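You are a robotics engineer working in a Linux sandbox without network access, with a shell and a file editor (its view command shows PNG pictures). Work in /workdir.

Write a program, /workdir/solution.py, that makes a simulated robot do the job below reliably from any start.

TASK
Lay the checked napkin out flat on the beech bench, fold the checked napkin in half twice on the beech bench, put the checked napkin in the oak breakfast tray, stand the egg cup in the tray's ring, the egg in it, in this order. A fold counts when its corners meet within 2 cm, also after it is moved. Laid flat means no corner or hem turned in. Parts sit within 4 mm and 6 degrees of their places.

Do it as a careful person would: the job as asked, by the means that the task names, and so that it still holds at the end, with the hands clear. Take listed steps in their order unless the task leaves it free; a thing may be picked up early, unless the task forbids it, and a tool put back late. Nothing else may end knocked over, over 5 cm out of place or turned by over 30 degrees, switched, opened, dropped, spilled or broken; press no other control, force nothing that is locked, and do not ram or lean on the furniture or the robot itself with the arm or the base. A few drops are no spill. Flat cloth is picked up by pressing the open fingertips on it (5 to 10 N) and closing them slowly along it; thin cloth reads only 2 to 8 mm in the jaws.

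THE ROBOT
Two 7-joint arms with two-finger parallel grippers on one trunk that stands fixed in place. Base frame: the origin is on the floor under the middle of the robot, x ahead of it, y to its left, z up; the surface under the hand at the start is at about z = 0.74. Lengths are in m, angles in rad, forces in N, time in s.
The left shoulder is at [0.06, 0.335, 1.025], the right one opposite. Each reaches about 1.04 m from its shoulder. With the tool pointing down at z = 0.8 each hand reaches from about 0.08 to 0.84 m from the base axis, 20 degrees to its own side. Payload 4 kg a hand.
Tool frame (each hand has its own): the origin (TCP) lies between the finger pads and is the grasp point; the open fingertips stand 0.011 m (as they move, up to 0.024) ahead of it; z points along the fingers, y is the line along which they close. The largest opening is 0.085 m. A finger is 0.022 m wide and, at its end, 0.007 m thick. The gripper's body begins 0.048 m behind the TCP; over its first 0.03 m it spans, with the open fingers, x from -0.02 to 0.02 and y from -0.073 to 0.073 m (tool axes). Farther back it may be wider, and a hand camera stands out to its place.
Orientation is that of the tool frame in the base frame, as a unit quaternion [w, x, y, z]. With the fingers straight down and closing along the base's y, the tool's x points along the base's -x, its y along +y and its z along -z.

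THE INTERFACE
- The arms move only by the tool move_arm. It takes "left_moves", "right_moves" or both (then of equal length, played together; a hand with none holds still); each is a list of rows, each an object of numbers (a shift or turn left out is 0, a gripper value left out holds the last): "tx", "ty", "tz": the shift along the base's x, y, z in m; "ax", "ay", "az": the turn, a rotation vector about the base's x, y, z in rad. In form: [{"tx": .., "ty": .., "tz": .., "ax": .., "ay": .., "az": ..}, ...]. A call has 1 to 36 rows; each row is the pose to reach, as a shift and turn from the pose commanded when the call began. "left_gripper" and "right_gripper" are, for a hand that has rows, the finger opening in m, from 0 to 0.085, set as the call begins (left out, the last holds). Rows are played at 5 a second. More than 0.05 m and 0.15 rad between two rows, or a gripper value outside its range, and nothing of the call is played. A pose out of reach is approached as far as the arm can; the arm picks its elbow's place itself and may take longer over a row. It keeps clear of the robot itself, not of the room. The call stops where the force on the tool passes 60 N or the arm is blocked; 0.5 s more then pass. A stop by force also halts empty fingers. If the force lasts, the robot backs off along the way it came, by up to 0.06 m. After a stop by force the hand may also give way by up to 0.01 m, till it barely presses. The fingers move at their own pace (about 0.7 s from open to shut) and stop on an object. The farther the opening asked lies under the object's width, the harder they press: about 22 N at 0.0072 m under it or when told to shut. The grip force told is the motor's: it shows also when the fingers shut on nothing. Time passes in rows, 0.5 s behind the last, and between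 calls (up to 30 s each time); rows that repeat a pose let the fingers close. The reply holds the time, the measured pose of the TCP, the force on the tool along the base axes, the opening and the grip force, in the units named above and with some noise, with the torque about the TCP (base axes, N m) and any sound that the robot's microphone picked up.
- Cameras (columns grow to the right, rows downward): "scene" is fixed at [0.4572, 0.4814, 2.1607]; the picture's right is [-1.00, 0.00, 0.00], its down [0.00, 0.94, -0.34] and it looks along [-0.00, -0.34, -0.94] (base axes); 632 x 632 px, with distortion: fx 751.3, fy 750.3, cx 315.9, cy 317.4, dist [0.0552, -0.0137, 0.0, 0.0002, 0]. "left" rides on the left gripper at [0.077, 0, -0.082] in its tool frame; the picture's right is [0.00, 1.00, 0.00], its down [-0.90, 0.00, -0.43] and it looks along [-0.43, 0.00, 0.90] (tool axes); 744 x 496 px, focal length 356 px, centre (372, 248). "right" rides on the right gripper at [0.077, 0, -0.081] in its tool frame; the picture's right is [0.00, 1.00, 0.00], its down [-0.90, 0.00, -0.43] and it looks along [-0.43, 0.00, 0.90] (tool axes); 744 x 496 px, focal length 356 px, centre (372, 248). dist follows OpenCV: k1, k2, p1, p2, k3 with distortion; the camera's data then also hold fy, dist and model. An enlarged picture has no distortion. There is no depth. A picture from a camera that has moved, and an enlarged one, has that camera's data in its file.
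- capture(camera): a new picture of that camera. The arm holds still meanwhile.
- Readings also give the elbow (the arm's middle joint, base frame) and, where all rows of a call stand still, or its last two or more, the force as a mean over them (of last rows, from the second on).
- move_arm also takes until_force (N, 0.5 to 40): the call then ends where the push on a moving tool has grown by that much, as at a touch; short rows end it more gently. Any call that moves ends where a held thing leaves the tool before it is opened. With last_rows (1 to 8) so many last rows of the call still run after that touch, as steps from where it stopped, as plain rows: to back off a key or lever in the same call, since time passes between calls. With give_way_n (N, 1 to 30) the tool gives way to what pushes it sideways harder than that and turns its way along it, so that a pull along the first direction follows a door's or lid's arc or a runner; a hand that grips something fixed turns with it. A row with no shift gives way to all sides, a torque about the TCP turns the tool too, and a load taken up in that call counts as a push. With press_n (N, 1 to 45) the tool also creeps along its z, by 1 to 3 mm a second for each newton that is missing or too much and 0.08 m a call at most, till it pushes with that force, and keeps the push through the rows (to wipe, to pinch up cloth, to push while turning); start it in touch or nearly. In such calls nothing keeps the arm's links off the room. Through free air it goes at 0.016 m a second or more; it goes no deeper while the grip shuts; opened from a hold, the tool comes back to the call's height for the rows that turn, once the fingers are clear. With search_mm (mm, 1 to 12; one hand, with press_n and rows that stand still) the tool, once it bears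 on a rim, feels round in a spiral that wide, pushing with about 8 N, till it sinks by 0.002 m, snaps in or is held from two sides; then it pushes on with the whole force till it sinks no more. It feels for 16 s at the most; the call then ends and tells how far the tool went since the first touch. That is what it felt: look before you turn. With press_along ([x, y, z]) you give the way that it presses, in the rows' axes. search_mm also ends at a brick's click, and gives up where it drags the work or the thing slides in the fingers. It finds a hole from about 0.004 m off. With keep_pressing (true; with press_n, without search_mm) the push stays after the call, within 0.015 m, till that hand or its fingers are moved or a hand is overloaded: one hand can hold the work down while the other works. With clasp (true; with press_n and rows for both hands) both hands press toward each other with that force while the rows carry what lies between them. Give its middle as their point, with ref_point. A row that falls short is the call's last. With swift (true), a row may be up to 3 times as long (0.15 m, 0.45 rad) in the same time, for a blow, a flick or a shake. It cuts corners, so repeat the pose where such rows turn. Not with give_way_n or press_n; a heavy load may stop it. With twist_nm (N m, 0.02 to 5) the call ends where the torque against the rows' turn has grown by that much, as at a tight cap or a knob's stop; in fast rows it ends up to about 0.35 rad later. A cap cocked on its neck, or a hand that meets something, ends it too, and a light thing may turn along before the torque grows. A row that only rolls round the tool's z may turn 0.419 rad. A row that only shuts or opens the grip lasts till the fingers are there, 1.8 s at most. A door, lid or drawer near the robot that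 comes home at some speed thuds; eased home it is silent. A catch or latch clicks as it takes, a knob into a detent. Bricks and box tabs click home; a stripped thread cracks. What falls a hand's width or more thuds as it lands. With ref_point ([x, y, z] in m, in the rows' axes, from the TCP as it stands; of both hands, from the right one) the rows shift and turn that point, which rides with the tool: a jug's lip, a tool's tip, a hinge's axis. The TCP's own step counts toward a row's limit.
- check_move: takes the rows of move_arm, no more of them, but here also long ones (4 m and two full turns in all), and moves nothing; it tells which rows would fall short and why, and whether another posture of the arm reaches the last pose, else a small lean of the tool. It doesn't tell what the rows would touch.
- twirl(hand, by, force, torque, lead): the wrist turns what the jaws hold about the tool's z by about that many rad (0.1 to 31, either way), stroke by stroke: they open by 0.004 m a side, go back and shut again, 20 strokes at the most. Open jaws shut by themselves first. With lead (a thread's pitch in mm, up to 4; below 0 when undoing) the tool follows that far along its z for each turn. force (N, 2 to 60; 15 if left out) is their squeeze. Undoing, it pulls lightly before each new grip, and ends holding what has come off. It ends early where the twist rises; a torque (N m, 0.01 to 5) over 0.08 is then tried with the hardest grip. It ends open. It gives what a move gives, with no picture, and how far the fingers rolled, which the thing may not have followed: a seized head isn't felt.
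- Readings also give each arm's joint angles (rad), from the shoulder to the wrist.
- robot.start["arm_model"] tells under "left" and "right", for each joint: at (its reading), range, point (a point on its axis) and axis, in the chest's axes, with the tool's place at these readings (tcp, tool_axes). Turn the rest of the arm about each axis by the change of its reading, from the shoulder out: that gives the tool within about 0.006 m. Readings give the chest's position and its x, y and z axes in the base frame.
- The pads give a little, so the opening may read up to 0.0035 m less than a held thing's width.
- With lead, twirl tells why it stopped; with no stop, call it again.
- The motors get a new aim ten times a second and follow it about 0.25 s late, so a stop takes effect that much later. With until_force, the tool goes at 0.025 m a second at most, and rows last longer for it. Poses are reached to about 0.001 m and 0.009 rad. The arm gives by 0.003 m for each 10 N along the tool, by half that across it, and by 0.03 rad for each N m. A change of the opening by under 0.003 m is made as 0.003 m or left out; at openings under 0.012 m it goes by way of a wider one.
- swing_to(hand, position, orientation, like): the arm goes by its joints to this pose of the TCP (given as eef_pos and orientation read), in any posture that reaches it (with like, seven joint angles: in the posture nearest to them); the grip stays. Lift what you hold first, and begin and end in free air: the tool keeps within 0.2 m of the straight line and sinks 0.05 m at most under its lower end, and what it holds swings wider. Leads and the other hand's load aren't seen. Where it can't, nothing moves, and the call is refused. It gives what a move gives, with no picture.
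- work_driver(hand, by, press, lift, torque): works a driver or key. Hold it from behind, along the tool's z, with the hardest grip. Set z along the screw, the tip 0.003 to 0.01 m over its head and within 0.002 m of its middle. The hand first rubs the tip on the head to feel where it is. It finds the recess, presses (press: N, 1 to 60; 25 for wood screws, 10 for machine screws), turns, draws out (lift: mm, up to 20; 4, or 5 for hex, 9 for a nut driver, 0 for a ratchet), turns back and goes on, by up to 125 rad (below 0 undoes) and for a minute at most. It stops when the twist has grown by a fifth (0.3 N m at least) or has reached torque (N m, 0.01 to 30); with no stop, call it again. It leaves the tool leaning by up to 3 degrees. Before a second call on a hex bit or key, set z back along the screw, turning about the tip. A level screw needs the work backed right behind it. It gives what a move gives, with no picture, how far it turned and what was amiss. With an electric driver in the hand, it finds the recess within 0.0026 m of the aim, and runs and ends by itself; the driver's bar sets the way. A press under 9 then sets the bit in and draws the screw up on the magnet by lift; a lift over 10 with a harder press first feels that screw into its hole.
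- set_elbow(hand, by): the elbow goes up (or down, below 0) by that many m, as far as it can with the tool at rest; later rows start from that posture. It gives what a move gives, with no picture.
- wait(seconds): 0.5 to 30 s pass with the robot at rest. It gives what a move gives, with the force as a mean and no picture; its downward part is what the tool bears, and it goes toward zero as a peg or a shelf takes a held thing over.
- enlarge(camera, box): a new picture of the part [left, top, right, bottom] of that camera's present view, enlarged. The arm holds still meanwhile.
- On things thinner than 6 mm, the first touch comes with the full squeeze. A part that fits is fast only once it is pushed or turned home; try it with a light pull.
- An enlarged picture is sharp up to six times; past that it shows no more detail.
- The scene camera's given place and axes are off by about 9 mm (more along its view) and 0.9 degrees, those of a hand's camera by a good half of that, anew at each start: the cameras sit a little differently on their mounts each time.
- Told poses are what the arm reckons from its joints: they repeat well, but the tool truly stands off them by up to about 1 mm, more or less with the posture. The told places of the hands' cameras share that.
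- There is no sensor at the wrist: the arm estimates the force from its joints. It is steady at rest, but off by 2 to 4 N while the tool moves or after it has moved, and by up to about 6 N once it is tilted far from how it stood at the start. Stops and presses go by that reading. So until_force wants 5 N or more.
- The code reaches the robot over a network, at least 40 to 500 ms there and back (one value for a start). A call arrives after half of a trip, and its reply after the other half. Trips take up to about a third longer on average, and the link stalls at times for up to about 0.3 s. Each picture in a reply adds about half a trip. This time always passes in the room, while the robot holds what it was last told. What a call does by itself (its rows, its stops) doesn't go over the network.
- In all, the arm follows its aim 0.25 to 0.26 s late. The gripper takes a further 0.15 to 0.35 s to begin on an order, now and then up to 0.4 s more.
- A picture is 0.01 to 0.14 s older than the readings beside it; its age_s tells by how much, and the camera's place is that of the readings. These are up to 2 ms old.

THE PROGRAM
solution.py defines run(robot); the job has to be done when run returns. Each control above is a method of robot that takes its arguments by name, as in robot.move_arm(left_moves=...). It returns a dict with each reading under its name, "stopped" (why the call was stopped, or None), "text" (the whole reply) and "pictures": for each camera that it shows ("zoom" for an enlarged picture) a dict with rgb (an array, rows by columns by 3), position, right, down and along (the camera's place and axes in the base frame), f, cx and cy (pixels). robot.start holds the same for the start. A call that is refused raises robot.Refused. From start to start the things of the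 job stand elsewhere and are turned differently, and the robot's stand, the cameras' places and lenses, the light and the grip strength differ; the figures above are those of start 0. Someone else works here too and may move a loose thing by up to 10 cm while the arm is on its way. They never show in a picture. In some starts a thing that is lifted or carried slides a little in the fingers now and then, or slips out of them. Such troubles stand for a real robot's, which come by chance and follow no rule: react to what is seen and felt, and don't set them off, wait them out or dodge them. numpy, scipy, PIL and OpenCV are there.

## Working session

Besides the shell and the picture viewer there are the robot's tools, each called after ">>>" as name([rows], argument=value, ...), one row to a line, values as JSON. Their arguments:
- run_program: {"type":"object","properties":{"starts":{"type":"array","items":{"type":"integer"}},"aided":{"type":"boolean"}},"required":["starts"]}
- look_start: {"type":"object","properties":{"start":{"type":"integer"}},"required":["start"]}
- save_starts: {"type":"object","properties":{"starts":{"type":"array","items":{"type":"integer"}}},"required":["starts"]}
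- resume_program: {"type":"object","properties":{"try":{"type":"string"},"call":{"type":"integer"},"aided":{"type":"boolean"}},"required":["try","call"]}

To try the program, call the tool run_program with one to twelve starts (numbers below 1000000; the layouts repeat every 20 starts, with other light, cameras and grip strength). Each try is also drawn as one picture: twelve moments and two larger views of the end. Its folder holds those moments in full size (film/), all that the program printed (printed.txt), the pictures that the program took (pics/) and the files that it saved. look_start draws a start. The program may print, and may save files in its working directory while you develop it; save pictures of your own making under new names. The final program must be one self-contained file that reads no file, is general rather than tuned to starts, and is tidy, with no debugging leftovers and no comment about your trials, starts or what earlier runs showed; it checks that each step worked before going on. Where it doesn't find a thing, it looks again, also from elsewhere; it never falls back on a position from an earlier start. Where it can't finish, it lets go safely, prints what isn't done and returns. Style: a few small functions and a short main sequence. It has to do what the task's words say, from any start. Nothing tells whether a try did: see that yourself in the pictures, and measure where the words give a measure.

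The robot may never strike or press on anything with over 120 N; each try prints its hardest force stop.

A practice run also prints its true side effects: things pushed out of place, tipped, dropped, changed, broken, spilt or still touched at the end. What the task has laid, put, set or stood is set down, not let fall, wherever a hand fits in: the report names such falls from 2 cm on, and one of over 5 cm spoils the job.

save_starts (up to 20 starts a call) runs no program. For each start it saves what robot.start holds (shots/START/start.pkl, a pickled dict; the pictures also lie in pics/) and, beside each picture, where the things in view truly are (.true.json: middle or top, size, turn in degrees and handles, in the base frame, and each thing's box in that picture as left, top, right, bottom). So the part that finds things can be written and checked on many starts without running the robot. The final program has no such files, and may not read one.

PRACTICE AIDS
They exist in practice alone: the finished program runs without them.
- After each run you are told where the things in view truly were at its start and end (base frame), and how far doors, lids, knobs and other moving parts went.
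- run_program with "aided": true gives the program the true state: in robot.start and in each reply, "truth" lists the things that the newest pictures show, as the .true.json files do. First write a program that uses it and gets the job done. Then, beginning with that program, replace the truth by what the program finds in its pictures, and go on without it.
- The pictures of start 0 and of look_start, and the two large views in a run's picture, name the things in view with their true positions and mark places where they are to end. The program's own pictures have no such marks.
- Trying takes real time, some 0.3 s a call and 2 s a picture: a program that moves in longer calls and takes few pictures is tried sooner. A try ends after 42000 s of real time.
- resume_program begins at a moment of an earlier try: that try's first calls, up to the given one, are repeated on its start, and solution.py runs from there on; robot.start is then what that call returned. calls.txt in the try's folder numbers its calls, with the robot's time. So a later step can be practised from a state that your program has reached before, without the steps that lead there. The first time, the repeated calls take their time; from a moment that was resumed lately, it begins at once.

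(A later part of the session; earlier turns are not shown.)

View /tmp/a.png

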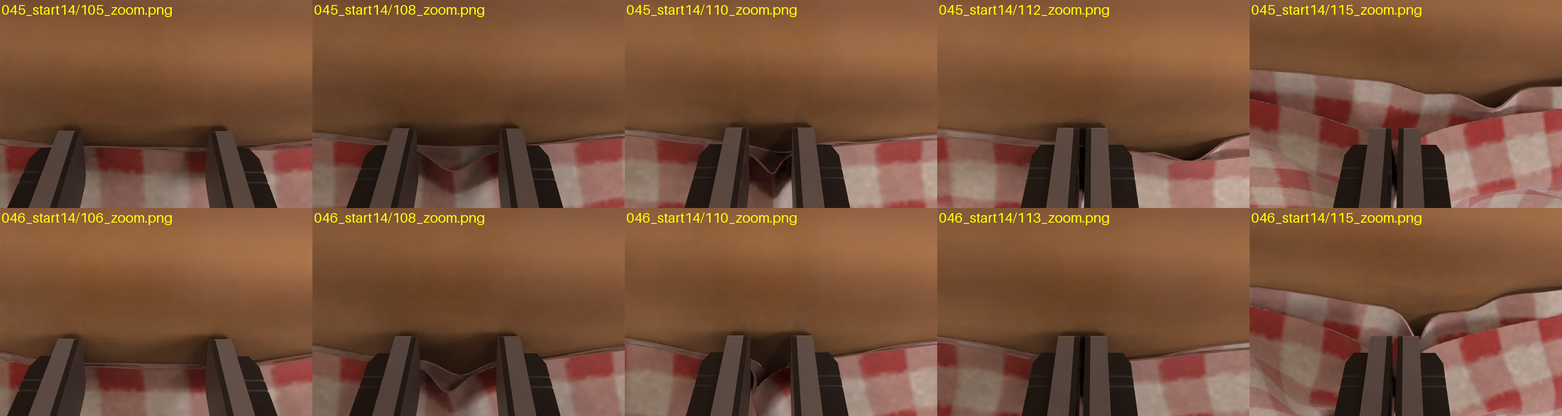

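```bash
cd /workdir; ls; ls dev; wc -l dev/*.py; cat dev/p1_vision.py
```

```text
__pycache__
dev
pics
runs
shots
solution.py
start0
act1.py
cal.py
crop.py
e1.py
e10.py
e11.py
e2.py
e3.py
e4.py
e5.py
e6.py
e7.py
e8.py
e9.py
ids.py
kin.py
ld.py
lib0.py
lib1.py
lock
log.py
m.py
mock.py
p1_vision.py
p2_arms.py
p3_napkin.py
sv.py
t1.py
tops.py
vis.py
x1.py
x2.py
x3.py
x4.py
x5.py
    33 dev/act1.py
    41 dev/cal.py
    10 dev/crop.py
    32 dev/e1.py
    65 dev/e10.py
    30 dev/e11.py
    22 dev/e2.py
    41 dev/e3.py
    40 dev/e4.py
   102 dev/e5.py
    61 dev/e6.py
    54 dev/e7.py
    41 dev/e8.py
    60 dev/e9.py
     3 dev/ids.py
    34 dev/kin.py
    12 dev/ld.py
    60 dev/lib0.py
    82 dev/lib1.py
    81 dev/log.py
    10 dev/m.py
    66 dev/mock.py
   323 dev/p1_vision.py
   152 dev/p2_arms.py
   325 dev/p3_napkin.py
    22 dev/sv.py
    34 dev/t1.py
    11 dev/tops.py
    76 dev/vis.py
    47 dev/x1.py
    51 dev/x2.py
    35 dev/x3.py
    44 dev/x4.py
    57 dev/x5.py
  2157 total
"""Spread and fold the napkin, lay it in the tray, then set the egg cup in its ring and the egg in the cup."""
from collections import namedtuple

import cv2
import numpy as np
from scipy import ndimage
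from scipy.optimize import least_squares
from scipy.spatial.transform import Rotation

HANDS = ('left', 'right')
SIDE = {'left': 1, 'right': -1}
BENCH = 0.74                    # height of the bench top
NAPKIN = 0.374                  # side of the napkin as it lies
CHECK = 0.03                    # period of its stripes
HEM = 0.01                      # width of the stripe along each hem
TRAY = np.array([0.32, 0.244, 0.762])      # length and width inside the rim, and the rim's height
RIM = 0.008                     # thickness of the tray's rim
BOARD = np.array([0.11, 0.2, 0.75])
OPEN = 0.085                    # widest opening of the jaws
TIP = 0.024                     # how far the shut fingertips stand ahead of the TCP


# ---------------------------------------------------------------- geometry

def unit(angle):
    return np.array([np.cos(angle), np.sin(angle)])


def bearing(v):
    return np.arctan2(v[1], v[0])


def wrap(angle, mid=0.0, period=2 * np.pi):
    return mid + (angle - mid + period / 2) % period - period / 2


def norm(v):
    return np.linalg.norm(v, axis=-1)


def along(v):
    return v / norm(v)[..., None]


def left_of(v):
    return v[..., ::-1] * [-1, 1]


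def lifted(xy, z):
    xy = np.asarray(xy, float)
    return np.concatenate([xy, np.broadcast_to(z, xy.shape[:-1])[..., None]], -1)


# ---------------------------------------------------------------- pictures

def axes(pic):
    return np.array([pic['right'], pic['down'], pic['along']])


def project(pic, points):
    q = (points - pic['position']) @ axes(pic).T
    return q[..., :2] / np.maximum(q[..., 2:], 1e-3) * pic['f'] + [pic['cx'], pic['cy']]


def pixels(image, px):
    return ndimage.map_coordinates(image, [px[..., 1] - 0.5, px[..., 0] - 0.5], order=1, mode='nearest')


def remounted(pic, fix):
    """The picture with its camera shifted by fix[:3] and turned by fix[3:], in the camera's own axes."""
    right, down, ahead = Rotation.from_rotvec(fix[3:] @ axes(pic)).apply(axes(pic))
    return dict(pic, position=pic['position'] + fix[:3] @ axes(pic), right=right, down=down, along=ahead)


def mount_error(pic, to_base):
    """How a hand camera truly sits, from the edges of the open finger pads in its picture."""
    edges = [((0.0111, 0.0438, -0.022), (0.0111, 0.0438, 0.008), (0, 1, 0)),
             ((-0.0111, 0.0425, -0.019), (-0.0111, 0.0425, 0.007), (-1, 0, 0)),
             ((-0.007, 0.0425, 0.011), (0.007, 0.0425, 0.011), (0, 0, 1))]
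    model = np.array([np.linspace((a, n), (b, n), 14) * [1, s, 1] for s in (1, -1) for a, b, n in edges])
    points = to_base(model[:, :, 0].reshape(-1, 3))
    px = project(pic, points)
    normal = along(left_of(np.gradient(px.reshape(6, -1, 2), axis=1).reshape(-1, 2)))
    brighter = project(pic, to_base((model[:, :, 0] + 0.001 * model[:, :, 1]).reshape(-1, 3))) - px
    normal *= np.sign(np.sum(normal * brighter, 1))[:, None]
    grey = pic['rgb'].astype(np.float32).mean(-1)
    shifts = np.mgrid[-12:12.1:0.75, -12:12.1:0.75, -24:25:2].reshape(3, -1).T / 1000
    q, n = project(pic, points[::2] - (shifts @ axes(pic))[:, None]), 2.5 * normal[::2]
    soft = cv2.GaussianBlur(np.log(grey + 4), (0, 0), 1.5)
    fix = np.r_[shifts[np.argmax(np.tanh(3 * (pixels(soft, q + n) - pixels(soft, q - n))).mean(1))], 0, 0, 0]
    grey, n = cv2.GaussianBlur(grey, (0, 0), 0.7), normal[:, None]
    for reach in (4, 2.5):
        q = project(remounted(pic, fix), points)[:, None] + np.arange(-reach, reach, 0.1)[:, None] * n
        found = q[np.arange(len(q)), np.argmax(pixels(grey, q + n) - pixels(grey, q - n), 1)]
        fix = least_squares(lambda f: np.r_[np.sum((project(remounted(pic, f), points) - found) * normal, 1), f[3:] / 0.004],
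                            fix, loss='soft_l1', f_scale=0.5, x_scale=1e-3).x
    return fix


def past_fingers(pic, to_base):
    """Mask of the pixels that the open fingers leave free."""
    free = np.ones(pic['rgb'].shape[:2], np.uint8)
    sections = [(0.0125, 0.0125, 0.0415, 0.052), (-0.005, 0.013, 0.0415, 0.059), (-0.04, 0.02, 0.0415, 0.078)]
    for side in (1, -1):
        box = np.array([(s * x, side * y, z) for z, x, *ys in sections for y in ys for s in (1, -1)])
        cv2.fillConvexPoly(free, cv2.convexHull(project(pic, to_base(box)).astype(np.int32)), 0)
    free[int(project(pic, to_base(np.array([0.0, 0, -0.018])))[1]):] = 0
    return free


class Top:
    """A picture redrawn as seen from straight above, on the plane at height z: rows run along x, columns along y."""

    def __init__(self, pic, centre, half, z=BENCH + 0.002, res=0.001):
        self.res, self.origin = res, np.asarray(centre[:2]) - half
        n = int(2 * half / res)
        px = project(pic, lifted(self.xy(np.mgrid[:n, :n].transpose(1, 2, 0)), z)).astype(np.float32) - 0.5
        self.seen = cv2.remap(pic['free'], px, None, cv2.INTER_NEAREST) > 0
        self.seen[[0, -1]] = self.seen[:, [0, -1]] = False
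        self.rgb = cv2.remap(np.ascontiguousarray(pic['rgb']), px, None, cv2.INTER_LINEAR, borderMode=cv2.BORDER_REPLICATE)
        self.log = np.log(cv2.GaussianBlur(self.rgb.astype(np.float32), (0, 0), 0.8) + 4)
        r, g, b = self.log.transpose(2, 0, 1)
        self.red, self.tan, self.light = r - g, g - b, (r + g + b) / 3

    def xy(self, ij):
        return self.origin + np.asarray(ij) * self.res

    def at(self, image, xy):
        ij = (xy - self.origin) / self.res
        return ndimage.map_coordinates(image.astype(np.float32), [ij[..., 0], ij[..., 1]], order=1, mode='nearest')


def blur(image, sigma):
    return cv2.GaussianBlur(image.astype(np.float32), (0, 0), sigma)


def disc(radius):
    return cv2.getStructuringElement(cv2.MORPH_ELLIPSE, (2 * max(1, round(radius)) + 1,) * 2)


def grow(mask, radius):
    return cv2.dilate(mask.astype(np.uint8), disc(radius)) > 0


def shrink(mask, radius):
    return cv2.erode(mask.astype(np.uint8), disc(radius)) > 0


def biggest(mask, weight):
    labels, n = ndimage.label(mask)
    return labels == 1 + np.argmax(ndimage.sum(weight, labels, range(1, n + 1))) if n else mask


# ---------------------------------------------------------------- seeing the napkin

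Corner = namedtuple('Corner', 'xy back ahead index match')    # back and ahead: its two sides, going anticlockwise
Hem = namedtuple('Hem', 'ends ways sense clean')              # a stretch from a corner on, its ways run anticlockwise


def napkin_mask(top):
    mm = 0.001 / top.res
    lit = top.seen & (top.light > 3.2)
    if not lit.any():
        return None
    redder = top.red - top.tan
    checks = lit & (redder > max(0.5, np.percentile(redder[lit], 20) + 0.6)) & (top.red > 0.55)
    checks = grow(shrink(checks, 1.5 * mm), 1.5 * mm)
    near = biggest(grow(checks, 24 * mm), checks)
    checks &= near
    if checks.sum() < 600 * mm * mm:
        return None
    core = shrink(grow(checks, 24 * mm), 25 * mm)
    cloth = np.median(top.tan[core])
    around = grow(near, 15 * mm) & ~near & top.seen & (top.tan > cloth + 0.12)
    wood = np.median(top.tan[around]) if around.any() else cloth + 0.3
    sure = near & top.seen & (blur(top.tan, 1.5 * mm) < cloth + 0.25 * (wood - cloth)) | core
    sure = biggest(grow(shrink(sure, 2 * mm), 2 * mm), checks)
    rim = grow(sure, 8 * mm) & ~grow(sure, 3 * mm) & top.seen
    wood = (blur(np.minimum(top.tan, wood) * rim, 8 * mm) + 0.01 * wood) / (blur(rim, 8 * mm) + 0.01)
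    mask = grow(sure, 6 * mm) & top.seen & (top.tan < (cloth + wood) / 2) | shrink(sure, 2 * mm)
    mask &= grow(shrink(mask, 2 * mm), 3 * mm)
    return ndimage.binary_fill_holes(biggest(mask, checks))


def outline(top, mask):
    """The mask's border, anticlockwise, one point a millimetre."""
    c = max(cv2.findContours(mask.astype(np.uint8), cv2.RETR_EXTERNAL, cv2.CHAIN_APPROX_NONE)[0], key=len)[:, 0, ::-1]
    c = ndimage.gaussian_filter1d(top.xy(c), 1.5, axis=0, mode='wrap')
    if np.sum(left_of(c) * np.roll(c, -1, 0)) < 0:
        c = c[::-1]
    c = c - 0.5 * top.res * left_of(along(np.roll(c, -2, 0) - np.roll(c, 2, 0) + 1e-9))
    c = np.vstack([c, c[:1]])
    s = np.r_[0, np.cumsum(norm(np.diff(c, axis=0)))]
    return np.stack([np.interp(np.arange(0, s[-1], 0.001), s, k) for k in c.T], 1)


def stripes(depth):
    """The pattern at a depth from a hem: 1 in the hem's own colour, -1 in the other."""
    return np.clip(2 * np.sin((HEM - depth) * 2 * np.pi / CHECK), -1, 1)


def standard(v):
    v = v - v.mean(-1, keepdims=True)
    return v / (norm(v)[..., None] + 1e-6)


class Cloth:
    """The napkin in one picture: its outline, its corners and its stripes."""

    def __init__(self, top, mask):
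        self.top, self.mask, self.dye = top, mask, np.exp(-top.red)
        self.edge = outline(top, mask)
        self.centre = (self.edge.min(0) + self.edge.max(0)) / 2
        self.whole = top.seen[grow(mask, 3)].mean() > 0.999
        self.area = mask.sum() * top.res ** 2
        n = len(self.edge)
        back, ahead = along(np.roll(self.edge, 30, 0) - self.edge), along(np.roll(self.edge, -30, 0) - self.edge)
        bend = np.where(np.sum(left_of(ahead) * back, 1) > 0, np.sum(back * ahead, 1), -1)
        tips = [i for i in range(n) if bend[i] > -0.65 and bend[i] == bend[np.arange(i - 25, i + 26) % n].max()]
        in_sight = shrink(top.seen, 10)
        self.tips = [self.corner_at(i) for i in tips if top.at(in_sight, self.piece(i - 30, i + 30)).all()]
        self.way = along(ndimage.gaussian_filter1d(self.edge, 12, axis=0, order=1, mode='wrap'))
        depth = np.arange(0.002, 0.033, 0.001)
        band = top.at(self.dye, self.edge[:, None] + depth[:, None] * left_of(self.way)[:, None])
        self.hemlike = standard(ndimage.uniform_filter1d(band, 30, axis=0, mode='wrap')) @ standard(stripes(depth))

    def piece(self, i, j):
        return self.edge[np.arange(i, j) % len(self.edge)]

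    def corner_at(self, i):
        """A tip of the outline, and how well its stripes match those at a true corner."""
        sides = self.piece(i - 42, i - 6)[::-1], self.piece(i + 7, i + 43)
        back, ahead = (along(np.polyfit(np.arange(36), s, 1)[0]) for s in sides)
        lengths = np.linalg.lstsq(np.stack([back, -ahead], 1), sides[1].mean(0) - sides[0].mean(0), rcond=None)[0]
        xy = sides[0].mean(0) + lengths[0] * back
        u, v = np.mgrid[0.003:0.048:0.0015, 0.003:0.048:0.0015].reshape(2, -1)
        grid = xy + u[:, None] * back + v[:, None] * ahead
        if norm(xy - self.edge[i]) > 0.012:
            return Corner(self.edge[i], back, ahead, i, 0.0)
        dye = standard(self.top.at(self.dye, grid))
        return Corner(xy, back, ahead, i, np.sqrt(2) * min(abs(dye @ standard(stripes(d))) for d in (u, v)))

    def promise(self, tip):
        """How likely a tip is a free corner: true to the pattern, crisp and far out."""
        offsets = [(self.piece(tip.index + i, tip.index + i + 35) - tip.xy) @ left_of(side) for i, side in ((-35, tip.back), (0, tip.ahead))]
        return tip.match - min(0.5, 250 * np.sqrt(np.mean(np.square(offsets)))) + 12 * norm(tip.xy - self.edge.mean(0))

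    def hem_match(self, a, b):
        """How well the stripes along the outline from corner a to corner b match a hem, at the worst place."""
        match = self.hemlike[np.arange(a.index + 30, a.index + (b.index - a.index) % len(self.edge) - 30) % len(self.edge)]
        return max(match.min(), -match.max()) if len(match) > 70 else 0.0

    def hems(self):
        """The long stretches of hem that run straight from a tip."""
        found = []
        for tip in self.tips:
            for sense, side in ((1, tip.ahead), (-1, tip.back)):
                i = (tip.index + sense * np.arange(40, 345)) % len(self.edge)
                match = self.hemlike[i] * np.sign(self.hemlike[i[0]])
                n = np.argmin(np.r_[(match > 0.3) & (sense * self.way[i] @ side > 0.8), False])
                if n < 190 or match[:n].mean() < 0.62:
                    continue
                ways = self.way[i[0]], self.way[i[n - 15]]
                end = self.edge[i[n - 1]] + 0.015 * sense * ways[1]
                mate = self.tip_near(end, 0.03) if n > 280 else None
                found.append(Hem((tip.xy, mate.xy if mate else end), ways, sense, tip.match + (mate.match if mate else 0)))
        return found

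    def four_tips(self):
        """The tips at the corners of the outline's rectangle, anticlockwise from the near left one; else None."""
        box = cv2.boxPoints(cv2.minAreaRect(self.edge.astype(np.float32)))
        box = sorted(box, key=lambda xy: wrap(bearing(xy - box.mean(0)), 1.5 * np.pi))
        tips = [self.tip_near(xy, 0.05) for xy in box]
        return tips if all(tips) else None

    def tip_near(self, xy, reach):
        return min((t for t in self.tips if norm(t.xy - xy) < reach), key=lambda t: norm(t.xy - xy), default=None)

    def stripe_phase(self, xy, direction, inward):
        """Distance along direction from xy to the nearest middle of a red stripe, taken in a band inward of xy."""
        s = np.arange(-0.04, 0.0401, 0.001)
        band = xy + s[:, None, None] * direction + np.arange(-0.008, 0.0221, 0.001)[:, None] * inward
        weight = np.exp(-0.5 * (s / 0.015) ** 2)[:, None] * self.top.at(shrink(self.mask & self.top.seen, 2), band)
        k = np.broadcast_to(2 * np.pi / CHECK * s[:, None], weight.shape)
        rows = np.concatenate([np.stack([np.cos(k), np.sin(k)], -1), np.broadcast_to(np.eye(k.shape[1]), k.shape + k.shape[1:])], -1)
        root = np.sqrt(weight).ravel()
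        c = np.linalg.lstsq(rows.reshape(root.size, -1) * root[:, None], -self.top.at(self.dye, band).ravel() * root, rcond=None)[0]
        return bearing(c) * CHECK / (2 * np.pi)


def see_napkin(pic, centre, half, res=0.001):
    top = Top(pic, centre, half, res=res)
    mask = napkin_mask(top)
    return None if mask is None else Cloth(top, mask)


# ---------------------------------------------------------------- seeing the tray and the board

Frame = namedtuple('Frame', 'xy turn match')


def rectangle(size, frame):
    ex = unit(frame.turn)
    return frame.xy + np.array([(1, 1), (-1, 1), (-1, -1), (1, -1)]) * size[:2] / 2 @ np.array([ex, left_of(ex)])


def find_rectangle(pic, size, centre, half, step):
    """Where the light steps up (or down, below 0) going out over all four sides of a rectangle of this size."""
    best = Frame(np.asarray(centre, float), 0.0, 0.0)
    for res, turns in ((0.003, np.arange(-0.7, 0.71, 0.035)), (0.001, np.arange(-0.035, 0.036, 0.007))):
        top = Top(pic, best.xy, half, size[2], res)
        light = np.where(top.seen, top.light, np.nan)
        a, b, n = round(size[0] / 2 / res), round(size[1] / 2 / res), len(light)
        found = []
        for turn in best.turn + turns:
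            warp = cv2.getRotationMatrix2D((n / 2, n / 2), -np.degrees(turn), 1)
            gx, gy = np.tanh(np.nan_to_num(np.gradient(cv2.warpAffine(light, warp, (n, n), borderValue=np.nan))) / step)
            gx, gy = ndimage.uniform_filter1d(gx, 2 * b, 1), ndimage.uniform_filter1d(gy, 2 * a, 0)
            score = (gx[2 * a:, b:-b] - gx[:-2 * a, b:-b] + gy[a:-a, 2 * b:] - gy[a:-a, :-2 * b]) / 4
            i, j = (np.unravel_index(np.argmax(score), score.shape) + np.array([a, b]) - n / 2) * res
            found.append(Frame(top.xy(n / 2) + i * unit(turn) + j * left_of(unit(turn)), turn, float(score.max())))
        best, half = max(found, key=lambda f: f.match), max(size[:2]) / 2 + 0.02
    return best
```

```bash
cd /workdir; cat dev/p2_arms.py; cat dev/p3_napkin.py
```

```text
# ---------------------------------------------------------------- moving the arms

class Trouble(Exception):
    """A step did not go as planned."""


def pose(xy, height, heading=0.0, lean=(0, 0)):
    """Place of the shut fingertips over the bench, bearing of the camera's side, and the fingers' lean to x and y."""
    return np.array([xy[0], xy[1], BENCH + height, heading, *lean], float)


def raised(p, by):
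    return p + [0, 0, by, 0, 0, 0]


def moved(p, by):
    return p + [by[0], by[1], 0, 0, 0, 0]


def attitude(p):
    return Rotation.from_rotvec([p[5], -p[4], 0]) * Rotation.from_euler('xz', [np.pi, p[3]])


def behind(p, distance):
    return p[:3] - distance * attitude(p).apply([0, 0, 1])


def shoulder(hand):
    return np.array([0.06, SIDE[hand] * 0.335, 1.025])


def reaches(hand, p):
    return 0.235 < norm(behind(p, TIP + 0.31) - shoulder(hand)) < 0.71


def leaned(hand, p, way=None):
    """The pose, with the fingers leaning (only along way, if given) as far as the arm's reach needs."""
    way = along(p[:2] - shoulder(hand)[:2]) if way is None else way
    tries = (p + [0, 0, 0, 0, *(sign * lean * way)] for lean in np.arange(0, 1.1, 0.02) for sign in (1, -1))
    return next((q for q in tries if reaches(hand, q)), p)


def easy(hand, xy, heading, period=2 * np.pi):
    """The heading, as the wrist takes it with the least twist."""
    return wrap(heading, bearing(xy - shoulder(hand)[:2]) - 0.3 * SIDE[hand], period)


def above(xy, height):
    """A pose from which the hand's camera looks down on xy; it keeps back from the wall shelf."""
    x = min(xy[0] - 0.065, 0.5)
    return pose((x, xy[1]), height, 0, (0.25 + (xy[0] - 0.065 - x) / (height + 0.15), 0))


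def parked(hand):
    return pose((0.42, SIDE[hand] * 0.48), 0.28)


class Arms:
    """Both arms and their cameras, worked by poses."""

    def __init__(self, robot):
        self.robot, self.reply = robot, robot.start
        self.aim = {h: self.pose(h) for h in HANDS}
        self.grip = {h: OPEN for h in HANDS}
        self.mount = {h: mount_error(robot.start['pictures'][h], self.to_base(h)) for h in HANDS}
        for hand in HANDS:
            if self.reply[hand + '_joint angles'][2] > 0:
                self.swing(hand, parked(hand))

    def attitude(self, hand):
        return Rotation.from_quat(np.roll(self.reply[hand + '_orientation'], -1))

    def to_base(self, hand):
        return lambda points: self.attitude(hand).apply(points) + self.reply[hand + '_eef_pos']

    def pose(self, hand):
        down = self.attitude(hand).apply([0, 0, 1])
        p = np.r_[self.to_base(hand)([0, 0, TIP]), 0, np.arccos(np.clip(-down[2], -1, 1)) * unit(bearing(down))]
        forearm = bearing(behind(p, TIP + 0.31) - self.reply[hand + '_elbow'])
        heading = -(attitude(p).inv() * self.attitude(hand)).as_rotvec()[2]
        p[3] = wrap(heading, forearm - SIDE[hand] * self.reply[hand + '_joint angles'][6])
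        return p

    def opening(self, hand):
        return self.reply[hand + '_opening']

    def holds(self, hand):
        return self.grip[hand] == 0 and self.opening(hand) > 0.0007

    def row(self, hand, p):
        shift = behind(p, TIP) - behind(self.aim[hand], TIP)
        turn = (attitude(p) * attitude(self.aim[hand]).inv()).as_rotvec()
        return dict(zip(('tx', 'ty', 'tz', 'ax', 'ay', 'az'), np.r_[shift, turn].tolist()))

    def play(self, paths, grip=None, **mode):
        if grip is not None:
            self.grip.update({h: float(grip) for h in paths})
            mode.update({h + '_gripper': float(grip) for h in paths})
        for i in range(0, len(next(iter(paths.values()))), 36):
            self.reply = self.robot.move_arm(**{h + '_moves': [self.row(h, p) for p in path[i:i + 36]]
                                                for h, path in paths.items()}, **mode)
            self.aim.update({h: raised(self.pose(h), -0.0003 * mode.get('press_n', 0)) for h in paths})
            if 'until_force' in mode:
                return
            if self.reply['stopped']:
                raise Trouble(self.reply['stopped'])
            for hand, path in paths.items():
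                goal = path[:i + 36][-1]
                if 'press_n' not in mode and norm(self.aim[hand][:3] - goal[:3]) > 0.012 + 0.25 * (goal[2] - BENCH):
                    raise Trouble('a hand fell short of its place')

    def go(self, goals, grip=None, step=0.045, rest=0, **mode):
        """Move each hand named in goals in straight lines through its poses."""
        ways = {h: np.array([self.aim[h]] + [leaned(h, p) for p in np.atleast_2d(g)]) for h, g in goals.items()}
        legs = np.diff(list(ways.values()), axis=1)
        turning = abs(legs[..., 3]) + norm(legs[..., 4:])
        rows = np.maximum((norm(legs[..., :3]) + TIP * norm(legs[..., 4:])) / step, turning / 0.145).max(0)
        marks = np.r_[0, np.cumsum(np.maximum(1, np.ceil(rows)))]
        times = np.arange(1, marks[-1] + 1 + rest)
        self.play({h: np.stack([np.interp(times, marks, k) for k in way.T], 1) for h, way in ways.items()}, grip, **mode)

    def still(self, hands, rows=1, grip=None, **mode):
        self.play({h: [self.aim[h]] * rows for h in hands}, grip, **mode)

    def lift(self, hands, by, grip=None, step=0.025):
        self.go({h: raised(self.aim[h], by) for h in hands}, grip, step)

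    def travel(self, goals, grip=OPEN):
        """Go through free air: rise first, and come down only at the end."""
        def route(start, goal):
            level = max(min(start[2], goal[2]), BENCH + 0.1)
            return [raised(start, max(0, level - start[2])), raised(goal, max(0, level - goal[2])), goal]
        self.go({h: route(self.aim[h], p) for h, p in goals.items()}, grip, rest=1)

    def swing(self, hand, p):
        """Go to a pose by the joints, into the usual posture."""
        like = [-0.15, 0.3, -0.5, 1.55, 0.15, 1.33, -SIDE[hand] * p[3] - 0.3]
        self.reply = self.robot.swing_to(hand=hand, position=behind(p, TIP).tolist(), like=list(map(float, like)),
                                         orientation=np.roll(attitude(p).as_quat(), 1).tolist())
        self.aim[hand] = self.pose(hand)

    def look(self, hand):
        pic = remounted(self.robot.capture(camera=hand)['pictures'][hand], self.mount[hand])
        return dict(pic, free=past_fingers(pic, self.to_base(hand)))

    def look_at(self, xy, height, hand=None):
        """A picture of a place on the bench, with the other hand out of the way."""
        hand = hand or ('left' if xy[1] > 0.02 else 'right')
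        self.travel({h: above(xy, height) if h == hand else parked(h) for h in HANDS})
        return self.look(hand)


# ---------------------------------------------------------------- the bench

def locate(arms, name, size, step, guess, hand):
    """Find the tray or the board, looking from other places where the first picture doesn't show it well."""
    seen = Frame(np.array(guess), 0.0, 0.0)
    for shift in ((0, 0), None, (0, 0.2), (0, -0.2), (0.2, 0), (0, 0.45), (0, -0.45)):
        xy = seen.xy if shift is None else np.add(guess, shift)
        seen = find_rectangle(arms.look_at(xy, 0.44, hand), size, xy, 0.42, step)
        if seen.match > 0.6:
            return seen
    raise Trouble(f'the {name} is not in sight')


class Site:
    """The tray, the board, and the free place between them where the napkin is spread."""

    def __init__(self, arms):
        self.tray = locate(arms, 'tray', TRAY, 0.07, (0.45, 0.36), 'left')
        self.board = locate(arms, 'egg board', BOARD, -0.05, (0.42, -0.26), 'right')
        tray, board = rectangle(TRAY, self.tray), rectangle(BOARD, self.board)
        self.y = (tray[:, 1].min() - RIM + board[:, 1].max()) / 2
        self.near = max(0.32, tray[:, 0].min() - 0.01)
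        self.middle = np.array([self.near + NAPKIN / 2, self.y])
        self.past_board = board[:, 0].max()

    def room(self, xy):
        """The least distance from a point to the tray and the board."""
        return min(-cv2.pointPolygonTest(rectangle(size, frame).astype(np.float32), tuple(map(float, xy)), True)
                   for size, frame in ((TRAY + 2 * RIM, self.tray), (BOARD, self.board)))

    def napkin_place(self):
        return self.tray.xy + 0.038 * unit(self.tray.turn)


# ---------------------------------------------------------------- handling cloth

# Ways of laying down what two hands hold: distance still to go, height, and lean of the fingers along the way.
TRIANGLE = [(0.34, 0.356, 0), (0.32, 0.296, 0), (0.05, 0.036, 0), (0, 0.012, 0)]
CURTAIN = np.array([(0.43, 0.39, -0.75), (0.425, 0.36, -0.75), (0.35, 0.315, -0.6), (0.09, 0.065, -0.1), (0.02, 0.016, 0), (0, 0.005, 0)])
HALVES = [(0.27, 0.206, 0), (0.27, 0.176, 0), (0.18, 0.141, -0.1), (0.085, 0.086, -0.2), (0.005, 0.016, -0.4), (0, 0.006, -0.4)]


def survey(arms, site, guess, height=0.46):
    """The whole napkin, in one picture if it can be had."""
    cloth = None
    for xy in (guess, None, site.middle, site.middle + (0.15, -0.35), site.tray.xy):
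        if xy is None and cloth is None:
            continue
        pic = arms.look_at(cloth.centre if xy is None else xy, height)
        wide = see_napkin(pic, site.middle, 0.7, 0.003)
        cloth = wide and see_napkin(pic, wide.centre, 0.36)
        if cloth and (cloth.whole or xy is None):
            return cloth
        height = 0.48
    if cloth is None:
        raise Trouble('the napkin is not in sight')
    return cloth


def spot(hand, xy, heading, period=2 * np.pi):
    """A pose just over the cloth, with both fingertips equally high."""
    heading = easy(hand, xy, heading, period)
    return leaned(hand, pose(xy, 0.004, heading), unit(heading))


def can_pinch(site, hand, p):
    tips = p[:2] + np.outer([-0.027, 0.027], left_of(unit(p[3])))
    return reaches(hand, p) and norm(p[4:]) < 0.5 and min(map(site.room, tips)) > 0.018


def close_look(arms, spots):
    """Bring the open hands over their spots; gives the napkin as each of them sees it from there."""
    arms.travel({h: raised(spots[h], 0.11) if h in spots else arms.aim[h] for h in HANDS})
    views = {h: see_napkin(arms.look(h), p[:2], 0.13) for h, p in spots.items()}
    if not all(views.values()):
        raise Trouble('the napkin is not where it was')
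    return views


def pinch(arms, spots, opening, toward=None):
    """Press the open fingertips on the cloth, shut them slowly and lift a little.

    With `toward` (a direction for each hand), the finger on that side stays where it is and the other comes to it.
    """
    arms.travel({h: raised(p, 0.03) for h, p in spots.items()}, opening)
    arms.go(spots)
    arms.still(spots, 4, press_n=9)
    for share in (2 / 3, 1 / 3, 0):
        arms.play({h: [moved(arms.aim[h], s * opening * toward[h]) for s in (1 / 12, 1 / 6)] if toward else [arms.aim[h]] for h in spots},
                  share * opening, press_n=9)
    arms.lift(spots, 0.03, 0.0, 0.015)
    if not all(map(arms.holds, spots)):
        raise Trouble('a pinch took no cloth')


def drape(arms, end, way, path, span=None):
    """Lift what both hands hold, turn it across `way`, and lay it down so that the held edge comes to `end`."""
    start = dict(arms.aim)
    line, middle = start['left'][:2] - start['right'][:2], (start['left'][:2] + start['right'][:2]) / 2
    turn = wrap(bearing(way) + np.pi / 2 - bearing(line), 0, np.pi)
    top = end - path[0][0] * way
    steps = [(middle + s * (top - middle), 0.03 + s ** 0.5 * (path[0][1] - 0.03), s * path[0][2], s) for s in (0.1, 0.4, 0.7)]
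    steps += [(end - ahead * way, height, lean, 1) for ahead, height, lean in path]

    def poses(hand):
        for xy, height, lean, share in steps:
            out = SIDE[hand] * unit(bearing(line) + share * turn)
            half = (norm(line) + share * ((span or norm(line)) - norm(line))) / 2
            yield pose(xy + half * out, height, start[hand][3] + share * turn, lean * way - max(0, 0.3 - 3 * half) * out)
    arms.go({h: list(poses(h))[:4] for h in HANDS}, step=0.04, rest=3)
    if not all(map(arms.holds, HANDS)):
        raise Trouble('the napkin slipped')
    arms.go({h: list(poses(h))[4:] for h in HANDS}, step=0.03)
    release(arms, HANDS)


def release(arms, hands):
    arms.still(hands, 1, 0.04)
    arms.lift(hands, 0.05)


def set_down(arms, site):
    """Bring whatever the hands still hold of the napkin down to the free place, and let go."""
    holding = [h for h in HANDS if arms.holds(h)]
    idle = [h for h in HANDS if h not in holding]
    if idle:
        arms.lift(idle, 0.05, OPEN)
        arms.travel({h: parked(h) for h in idle})
    if holding and max(arms.aim[h][2] for h in holding) < BENCH + 0.045:
        arms.go({h: pose(arms.aim[h], 0.012, arms.aim[h][3], arms.aim[h][4:]) for h in holding})
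    elif holding:
        shift = site.middle - np.mean([arms.aim[h][:2] for h in holding], 0)
        arms.go({h: [raised(arms.aim[h], 0.06), pose(arms.aim[h][:2] + shift, arms.aim[h][2] - BENCH + 0.06, arms.aim[h][3]),
                     pose(arms.aim[h][:2] + shift + (0.1, 0), 0.03, arms.aim[h][3])] for h in holding})
    if holding:
        release(arms, holding)


# ---------------------------------------------------------------- spreading the napkin

def corner_spot(tip):
    inward = along(tip.back + tip.ahead)
    return spot('right', tip.xy + 0.037 * inward, bearing(inward), np.pi), bearing(-inward)


def open_out(arms, site, cloth):
    """Hang the napkin by a corner, draw it out on the bench, take it near its tail too, and lay it out as a triangle."""
    tips = [t for t in cloth.tips if can_pinch(site, 'right', corner_spot(t)[0])]
    if not tips:
        return fetch(arms, site, cloth)
    p, outward = corner_spot(max(tips, key=lambda t: cloth.promise(t) - 6 * norm(t.xy - (site.near, site.y))))
    arms.travel({'left': parked('left'), 'right': raised(p, 0.11)})
    pinch(arms, {'right': p}, 0.045)
    heading = min((-np.pi / 2, np.pi / 2), key=lambda a: abs(wrap(a + np.pi / 2 - p[3] + outward)))
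    x, y = site.past_board + 0.145, min(site.y + 0.115, 0.1)
    arms.go({'right': [raised(p, 0.16), pose((x, y), 0.5, heading, (0.4, 0.45))]}, rest=2)
    arms.go({'right': [pose((x, y - 0.06), 0.43, heading, (0.3, 0.35)), pose((x + 0.02, y - 0.5), 0.06, heading)]}, step=0.04)
    pinch(arms, {'left': tail_spot(arms, (x - 0.03, y - 0.08))}, 0.05)
    span = norm(arms.aim['left'][:2] - arms.aim['right'][:2]) - 0.005
    drape(arms, np.array([site.near + 0.355, site.y - 0.115]), unit(0), TRIANGLE, span)


def tail_spot(arms, near):
    """A spot on the far edge of the drawn-out napkin, a hand's width from its tail."""
    arms.travel({'left': above(near, 0.32)})
    view = see_napkin(arms.look('left'), near, 0.25)
    if view is None or not arms.holds('right'):
        raise Trouble('the napkin slipped')
    i = np.argmax(norm(view.edge - arms.aim['right'][:2])) - 105
    edge = view.piece(i - 20, i + 21)
    way = along(edge[-1] - edge[0])
    return spot('left', edge.mean(0) + 0.003 * left_of(way), bearing(way), np.pi)


def fetch(arms, site, cloth):
    """Draw the napkin by its body to the free place, where its corners can be had."""
    inside = cloth.top.xy(np.argwhere(shrink(cloth.mask, 15))[::200])
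    options = [(h, spot(h, xy, 0, np.pi)) for h in HANDS for xy in inside]
    options = [(h, p) for h, p in options if can_pinch(site, h, p)]
    if not options:
        raise Trouble('the napkin is out of reach')
    hand, p = max(options, key=lambda o: site.room(o[1][:2]) - 2 * norm(o[1][:2] - cloth.centre) - norm(o[1][4:]))
    arms.travel({h: raised(p, 0.11) if h == hand else parked(h) for h in HANDS})
    arms.go({hand: p}, 0.06, until_force=8)
    pinch(arms, {hand: arms.aim[hand]}, 0.06)
    arms.lift([hand], 0.25, step=0.045)
    set_down(arms, site)


ALONG = False


def hem_spots(hem):
    """For each hand a spot near one end of the hem, where its jaws shut across the hem."""
    ends = sorted(zip(hem.ends, hem.ways, (hem.sense, -hem.sense)), key=lambda end: -end[0][1])
    if ALONG:
        return {h: spot(h, xy + 0.034 * sense * way + 0.016 * left_of(way), bearing(left_of(way)), np.pi) for h, (xy, way, sense) in zip(HANDS, ends)}
    return {h: spot(h, xy + 0.02 * sense * way + 0.024 * left_of(way), bearing(sense * way)) for h, (xy, way, sense) in zip(HANDS, ends)}


def best_hem(site, cloth):
    def merit(hem):
        line = hem.ends[1] - hem.ends[0]
        return hem.clean + 10 * min(norm(line), 0.36) + 3 * abs(line[1])
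    hems = [hem for hem in cloth.hems() if all(can_pinch(site, h, p) for h, p in hem_spots(hem).items())]
    return max(hems, key=merit, default=None)


def hang_flat(arms, site, hem):
    """Lift the napkin by a hem and lay it down like a curtain, the same face up."""
    spots, line = hem_spots(hem), hem.ends[1] - hem.ends[0]
    span = norm(spots['left'][:2] - spots['right'][:2]) - 0.003
    if ALONG:
        across = along(spots['left'][:2] - spots['right'][:2])
        pinch(arms, spots, 0.04, {h: -SIDE[h] * across for h in HANDS})
        span -= 0.037
    else:
        pinch(arms, spots, 0.04)
    way = np.sign(hem.sense * line[1])
    end = site.middle + (way * (NAPKIN / 2 - 0.015), np.sign(line[1]) * min(0, norm(line) - NAPKIN) / 2)
    drape(arms, end, np.array([way, 0]), CURTAIN * [1, 1, way < 0], span)


def smoothing_strokes(site, cloth):
    """For a napkin that lies nearly flat: strokes that draw its two worst corners out to where they belong."""
    tips = cloth.four_tips()
    if not tips or cloth.area < 0.9 * NAPKIN ** 2:
        return None
    a, b, c, d = max((tips, tips[2:] + tips[:2]), key=lambda t: t[2].match + t[3].match + 20 * norm(t[2].xy - t[3].xy))
    if min(c.match, d.match) < 0.62 or norm(c.xy - d.xy) < 0.97 * NAPKIN:
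        return None
    way = along(d.xy - c.xy)
    strokes = {}
    for hand, (tip, mate, inward) in zip(HANDS, sorted([(a, d, -way), (b, c, way)], key=lambda t: -t[0].xy[1])):
        start = tip.xy + 0.014 * (inward - left_of(way))
        end = mate.xy + (NAPKIN - 0.009) * left_of(way) + 0.01 * inward
        strokes[hand] = [spot(hand, xy, bearing(way), np.pi) for xy in (start, end)]
        if norm(end - start) > 0.06 or min(site.room(start), site.room(end)) < 0.014:
            return None
    return strokes


def smooth(arms, strokes):
    arms.travel({h: raised(s[0], 0.03) for h, s in strokes.items()}, 0.0)
    arms.go({h: s[0] for h, s in strokes.items()})
    arms.still(strokes, 3, press_n=4)
    arms.go({h: arms.aim[h] + np.r_[(s[1] - s[0])[:2], 0, 0, 0, 0] for h, s in strokes.items()}, step=0.01, press_n=4)
    arms.lift(strokes, 0.05)


def lies_flat(cloth):
    tips = cloth.four_tips()
    if not tips or min(t.match for t in tips) < 0.55:
        return False
    xy = np.array([t.xy for t in tips])
    return (abs(norm(xy - np.roll(xy, 1, 0)) / NAPKIN - 1).max() < 0.03 and abs(norm(xy[0] - xy[2]) - norm(xy[1] - xy[3])) < 0.014
            and min(cloth.hem_match(a, b) for a, b in zip(tips, tips[1:] + tips[:1])) > 0.3)


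def spread(arms, site, guess):
    """Work on the napkin until it lies flat."""
    strokes_left = 2
    for _ in range(14):
        cloth = survey(arms, site, guess)
        if lies_flat(cloth):
            return cloth
        strokes, hem, guess = strokes_left and smoothing_strokes(site, cloth), best_hem(site, cloth), site.middle
        strokes_left = strokes_left - 1 if strokes else 2
        try:
            if strokes:
                smooth(arms, strokes)
            elif hem:
                hang_flat(arms, site, hem)
            else:
                open_out(arms, site, cloth)
        except Trouble as trouble:
            print('spreading:', trouble)
            set_down(arms, site)
    raise Trouble('the napkin would not lie flat')


# ---------------------------------------------------------------- folding the napkin

GATHER = 0.039


def middle_spots(arms, cloth, edges, inset):
    """Spots at two opposite edges, on the line between the stripes that halves them; the jaws shut along the edges."""
    plans = {}
    for hand, (a, b) in edges.items():
        way = along(b.xy - a.xy)
        middle = (a.xy + b.xy) / 2 + inset * left_of(way)
        red = cloth.stripe_phase(middle, way, left_of(way))
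        plans[hand] = middle, way, red
    side = np.sign(plans['left'][2] - plans['right'][2])
    spots = {h: spot(h, middle, bearing(-left_of(way))) for h, (middle, way, _) in plans.items()}
    apart = max(0, 0.3 - 1.5 * norm(spots['left'][:2] - spots['right'][:2]))
    spots = {h: p - [0, 0, 0, 0, *(apart * unit(p[3]))] for h, p in spots.items()}
    for hand, view in close_look(arms, spots).items():
        middle, way, red = plans[hand]
        red += view.stripe_phase(middle + red * way, way, left_of(way))
        middle = middle + (red - SIDE[hand] * side * CHECK / 4) * way
        edge = view.edge[norm(view.edge - middle) < inset + 0.012]
        if not len(edge):
            raise Trouble('an edge is not where it was')
        spots[hand][:2] = middle + (inset + np.median((edge - middle) @ left_of(way))) * left_of(way)
    return spots


def fold_once(arms, site, cloth):
    near_left, near_right, far_right, far_left = cloth.four_tips()
    pinch(arms, middle_spots(arms, cloth, {'left': (far_left, near_left), 'right': (near_right, far_right)}, 0.016), GATHER)
    end = np.array([site.napkin_place()[0] + NAPKIN / 4, site.y])
    drape(arms, end, unit(0), HALVES)
    return survey(arms, site, end - (NAPKIN / 4, 0), 0.28)


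def fold_again(arms, site, cloth):
    near_left, near_right, far_right, far_left = cloth.four_tips()
    pinch(arms, middle_spots(arms, cloth, {'left': (far_right, far_left), 'right': (near_left, near_right)}, 0.016), GATHER)
    end = np.array([site.napkin_place()[0], min(site.y + 0.16, 0.24)])
    drape(arms, end, unit(np.pi / 2), HALVES)
    return survey(arms, site, end - (0, NAPKIN / 4), 0.22)
```

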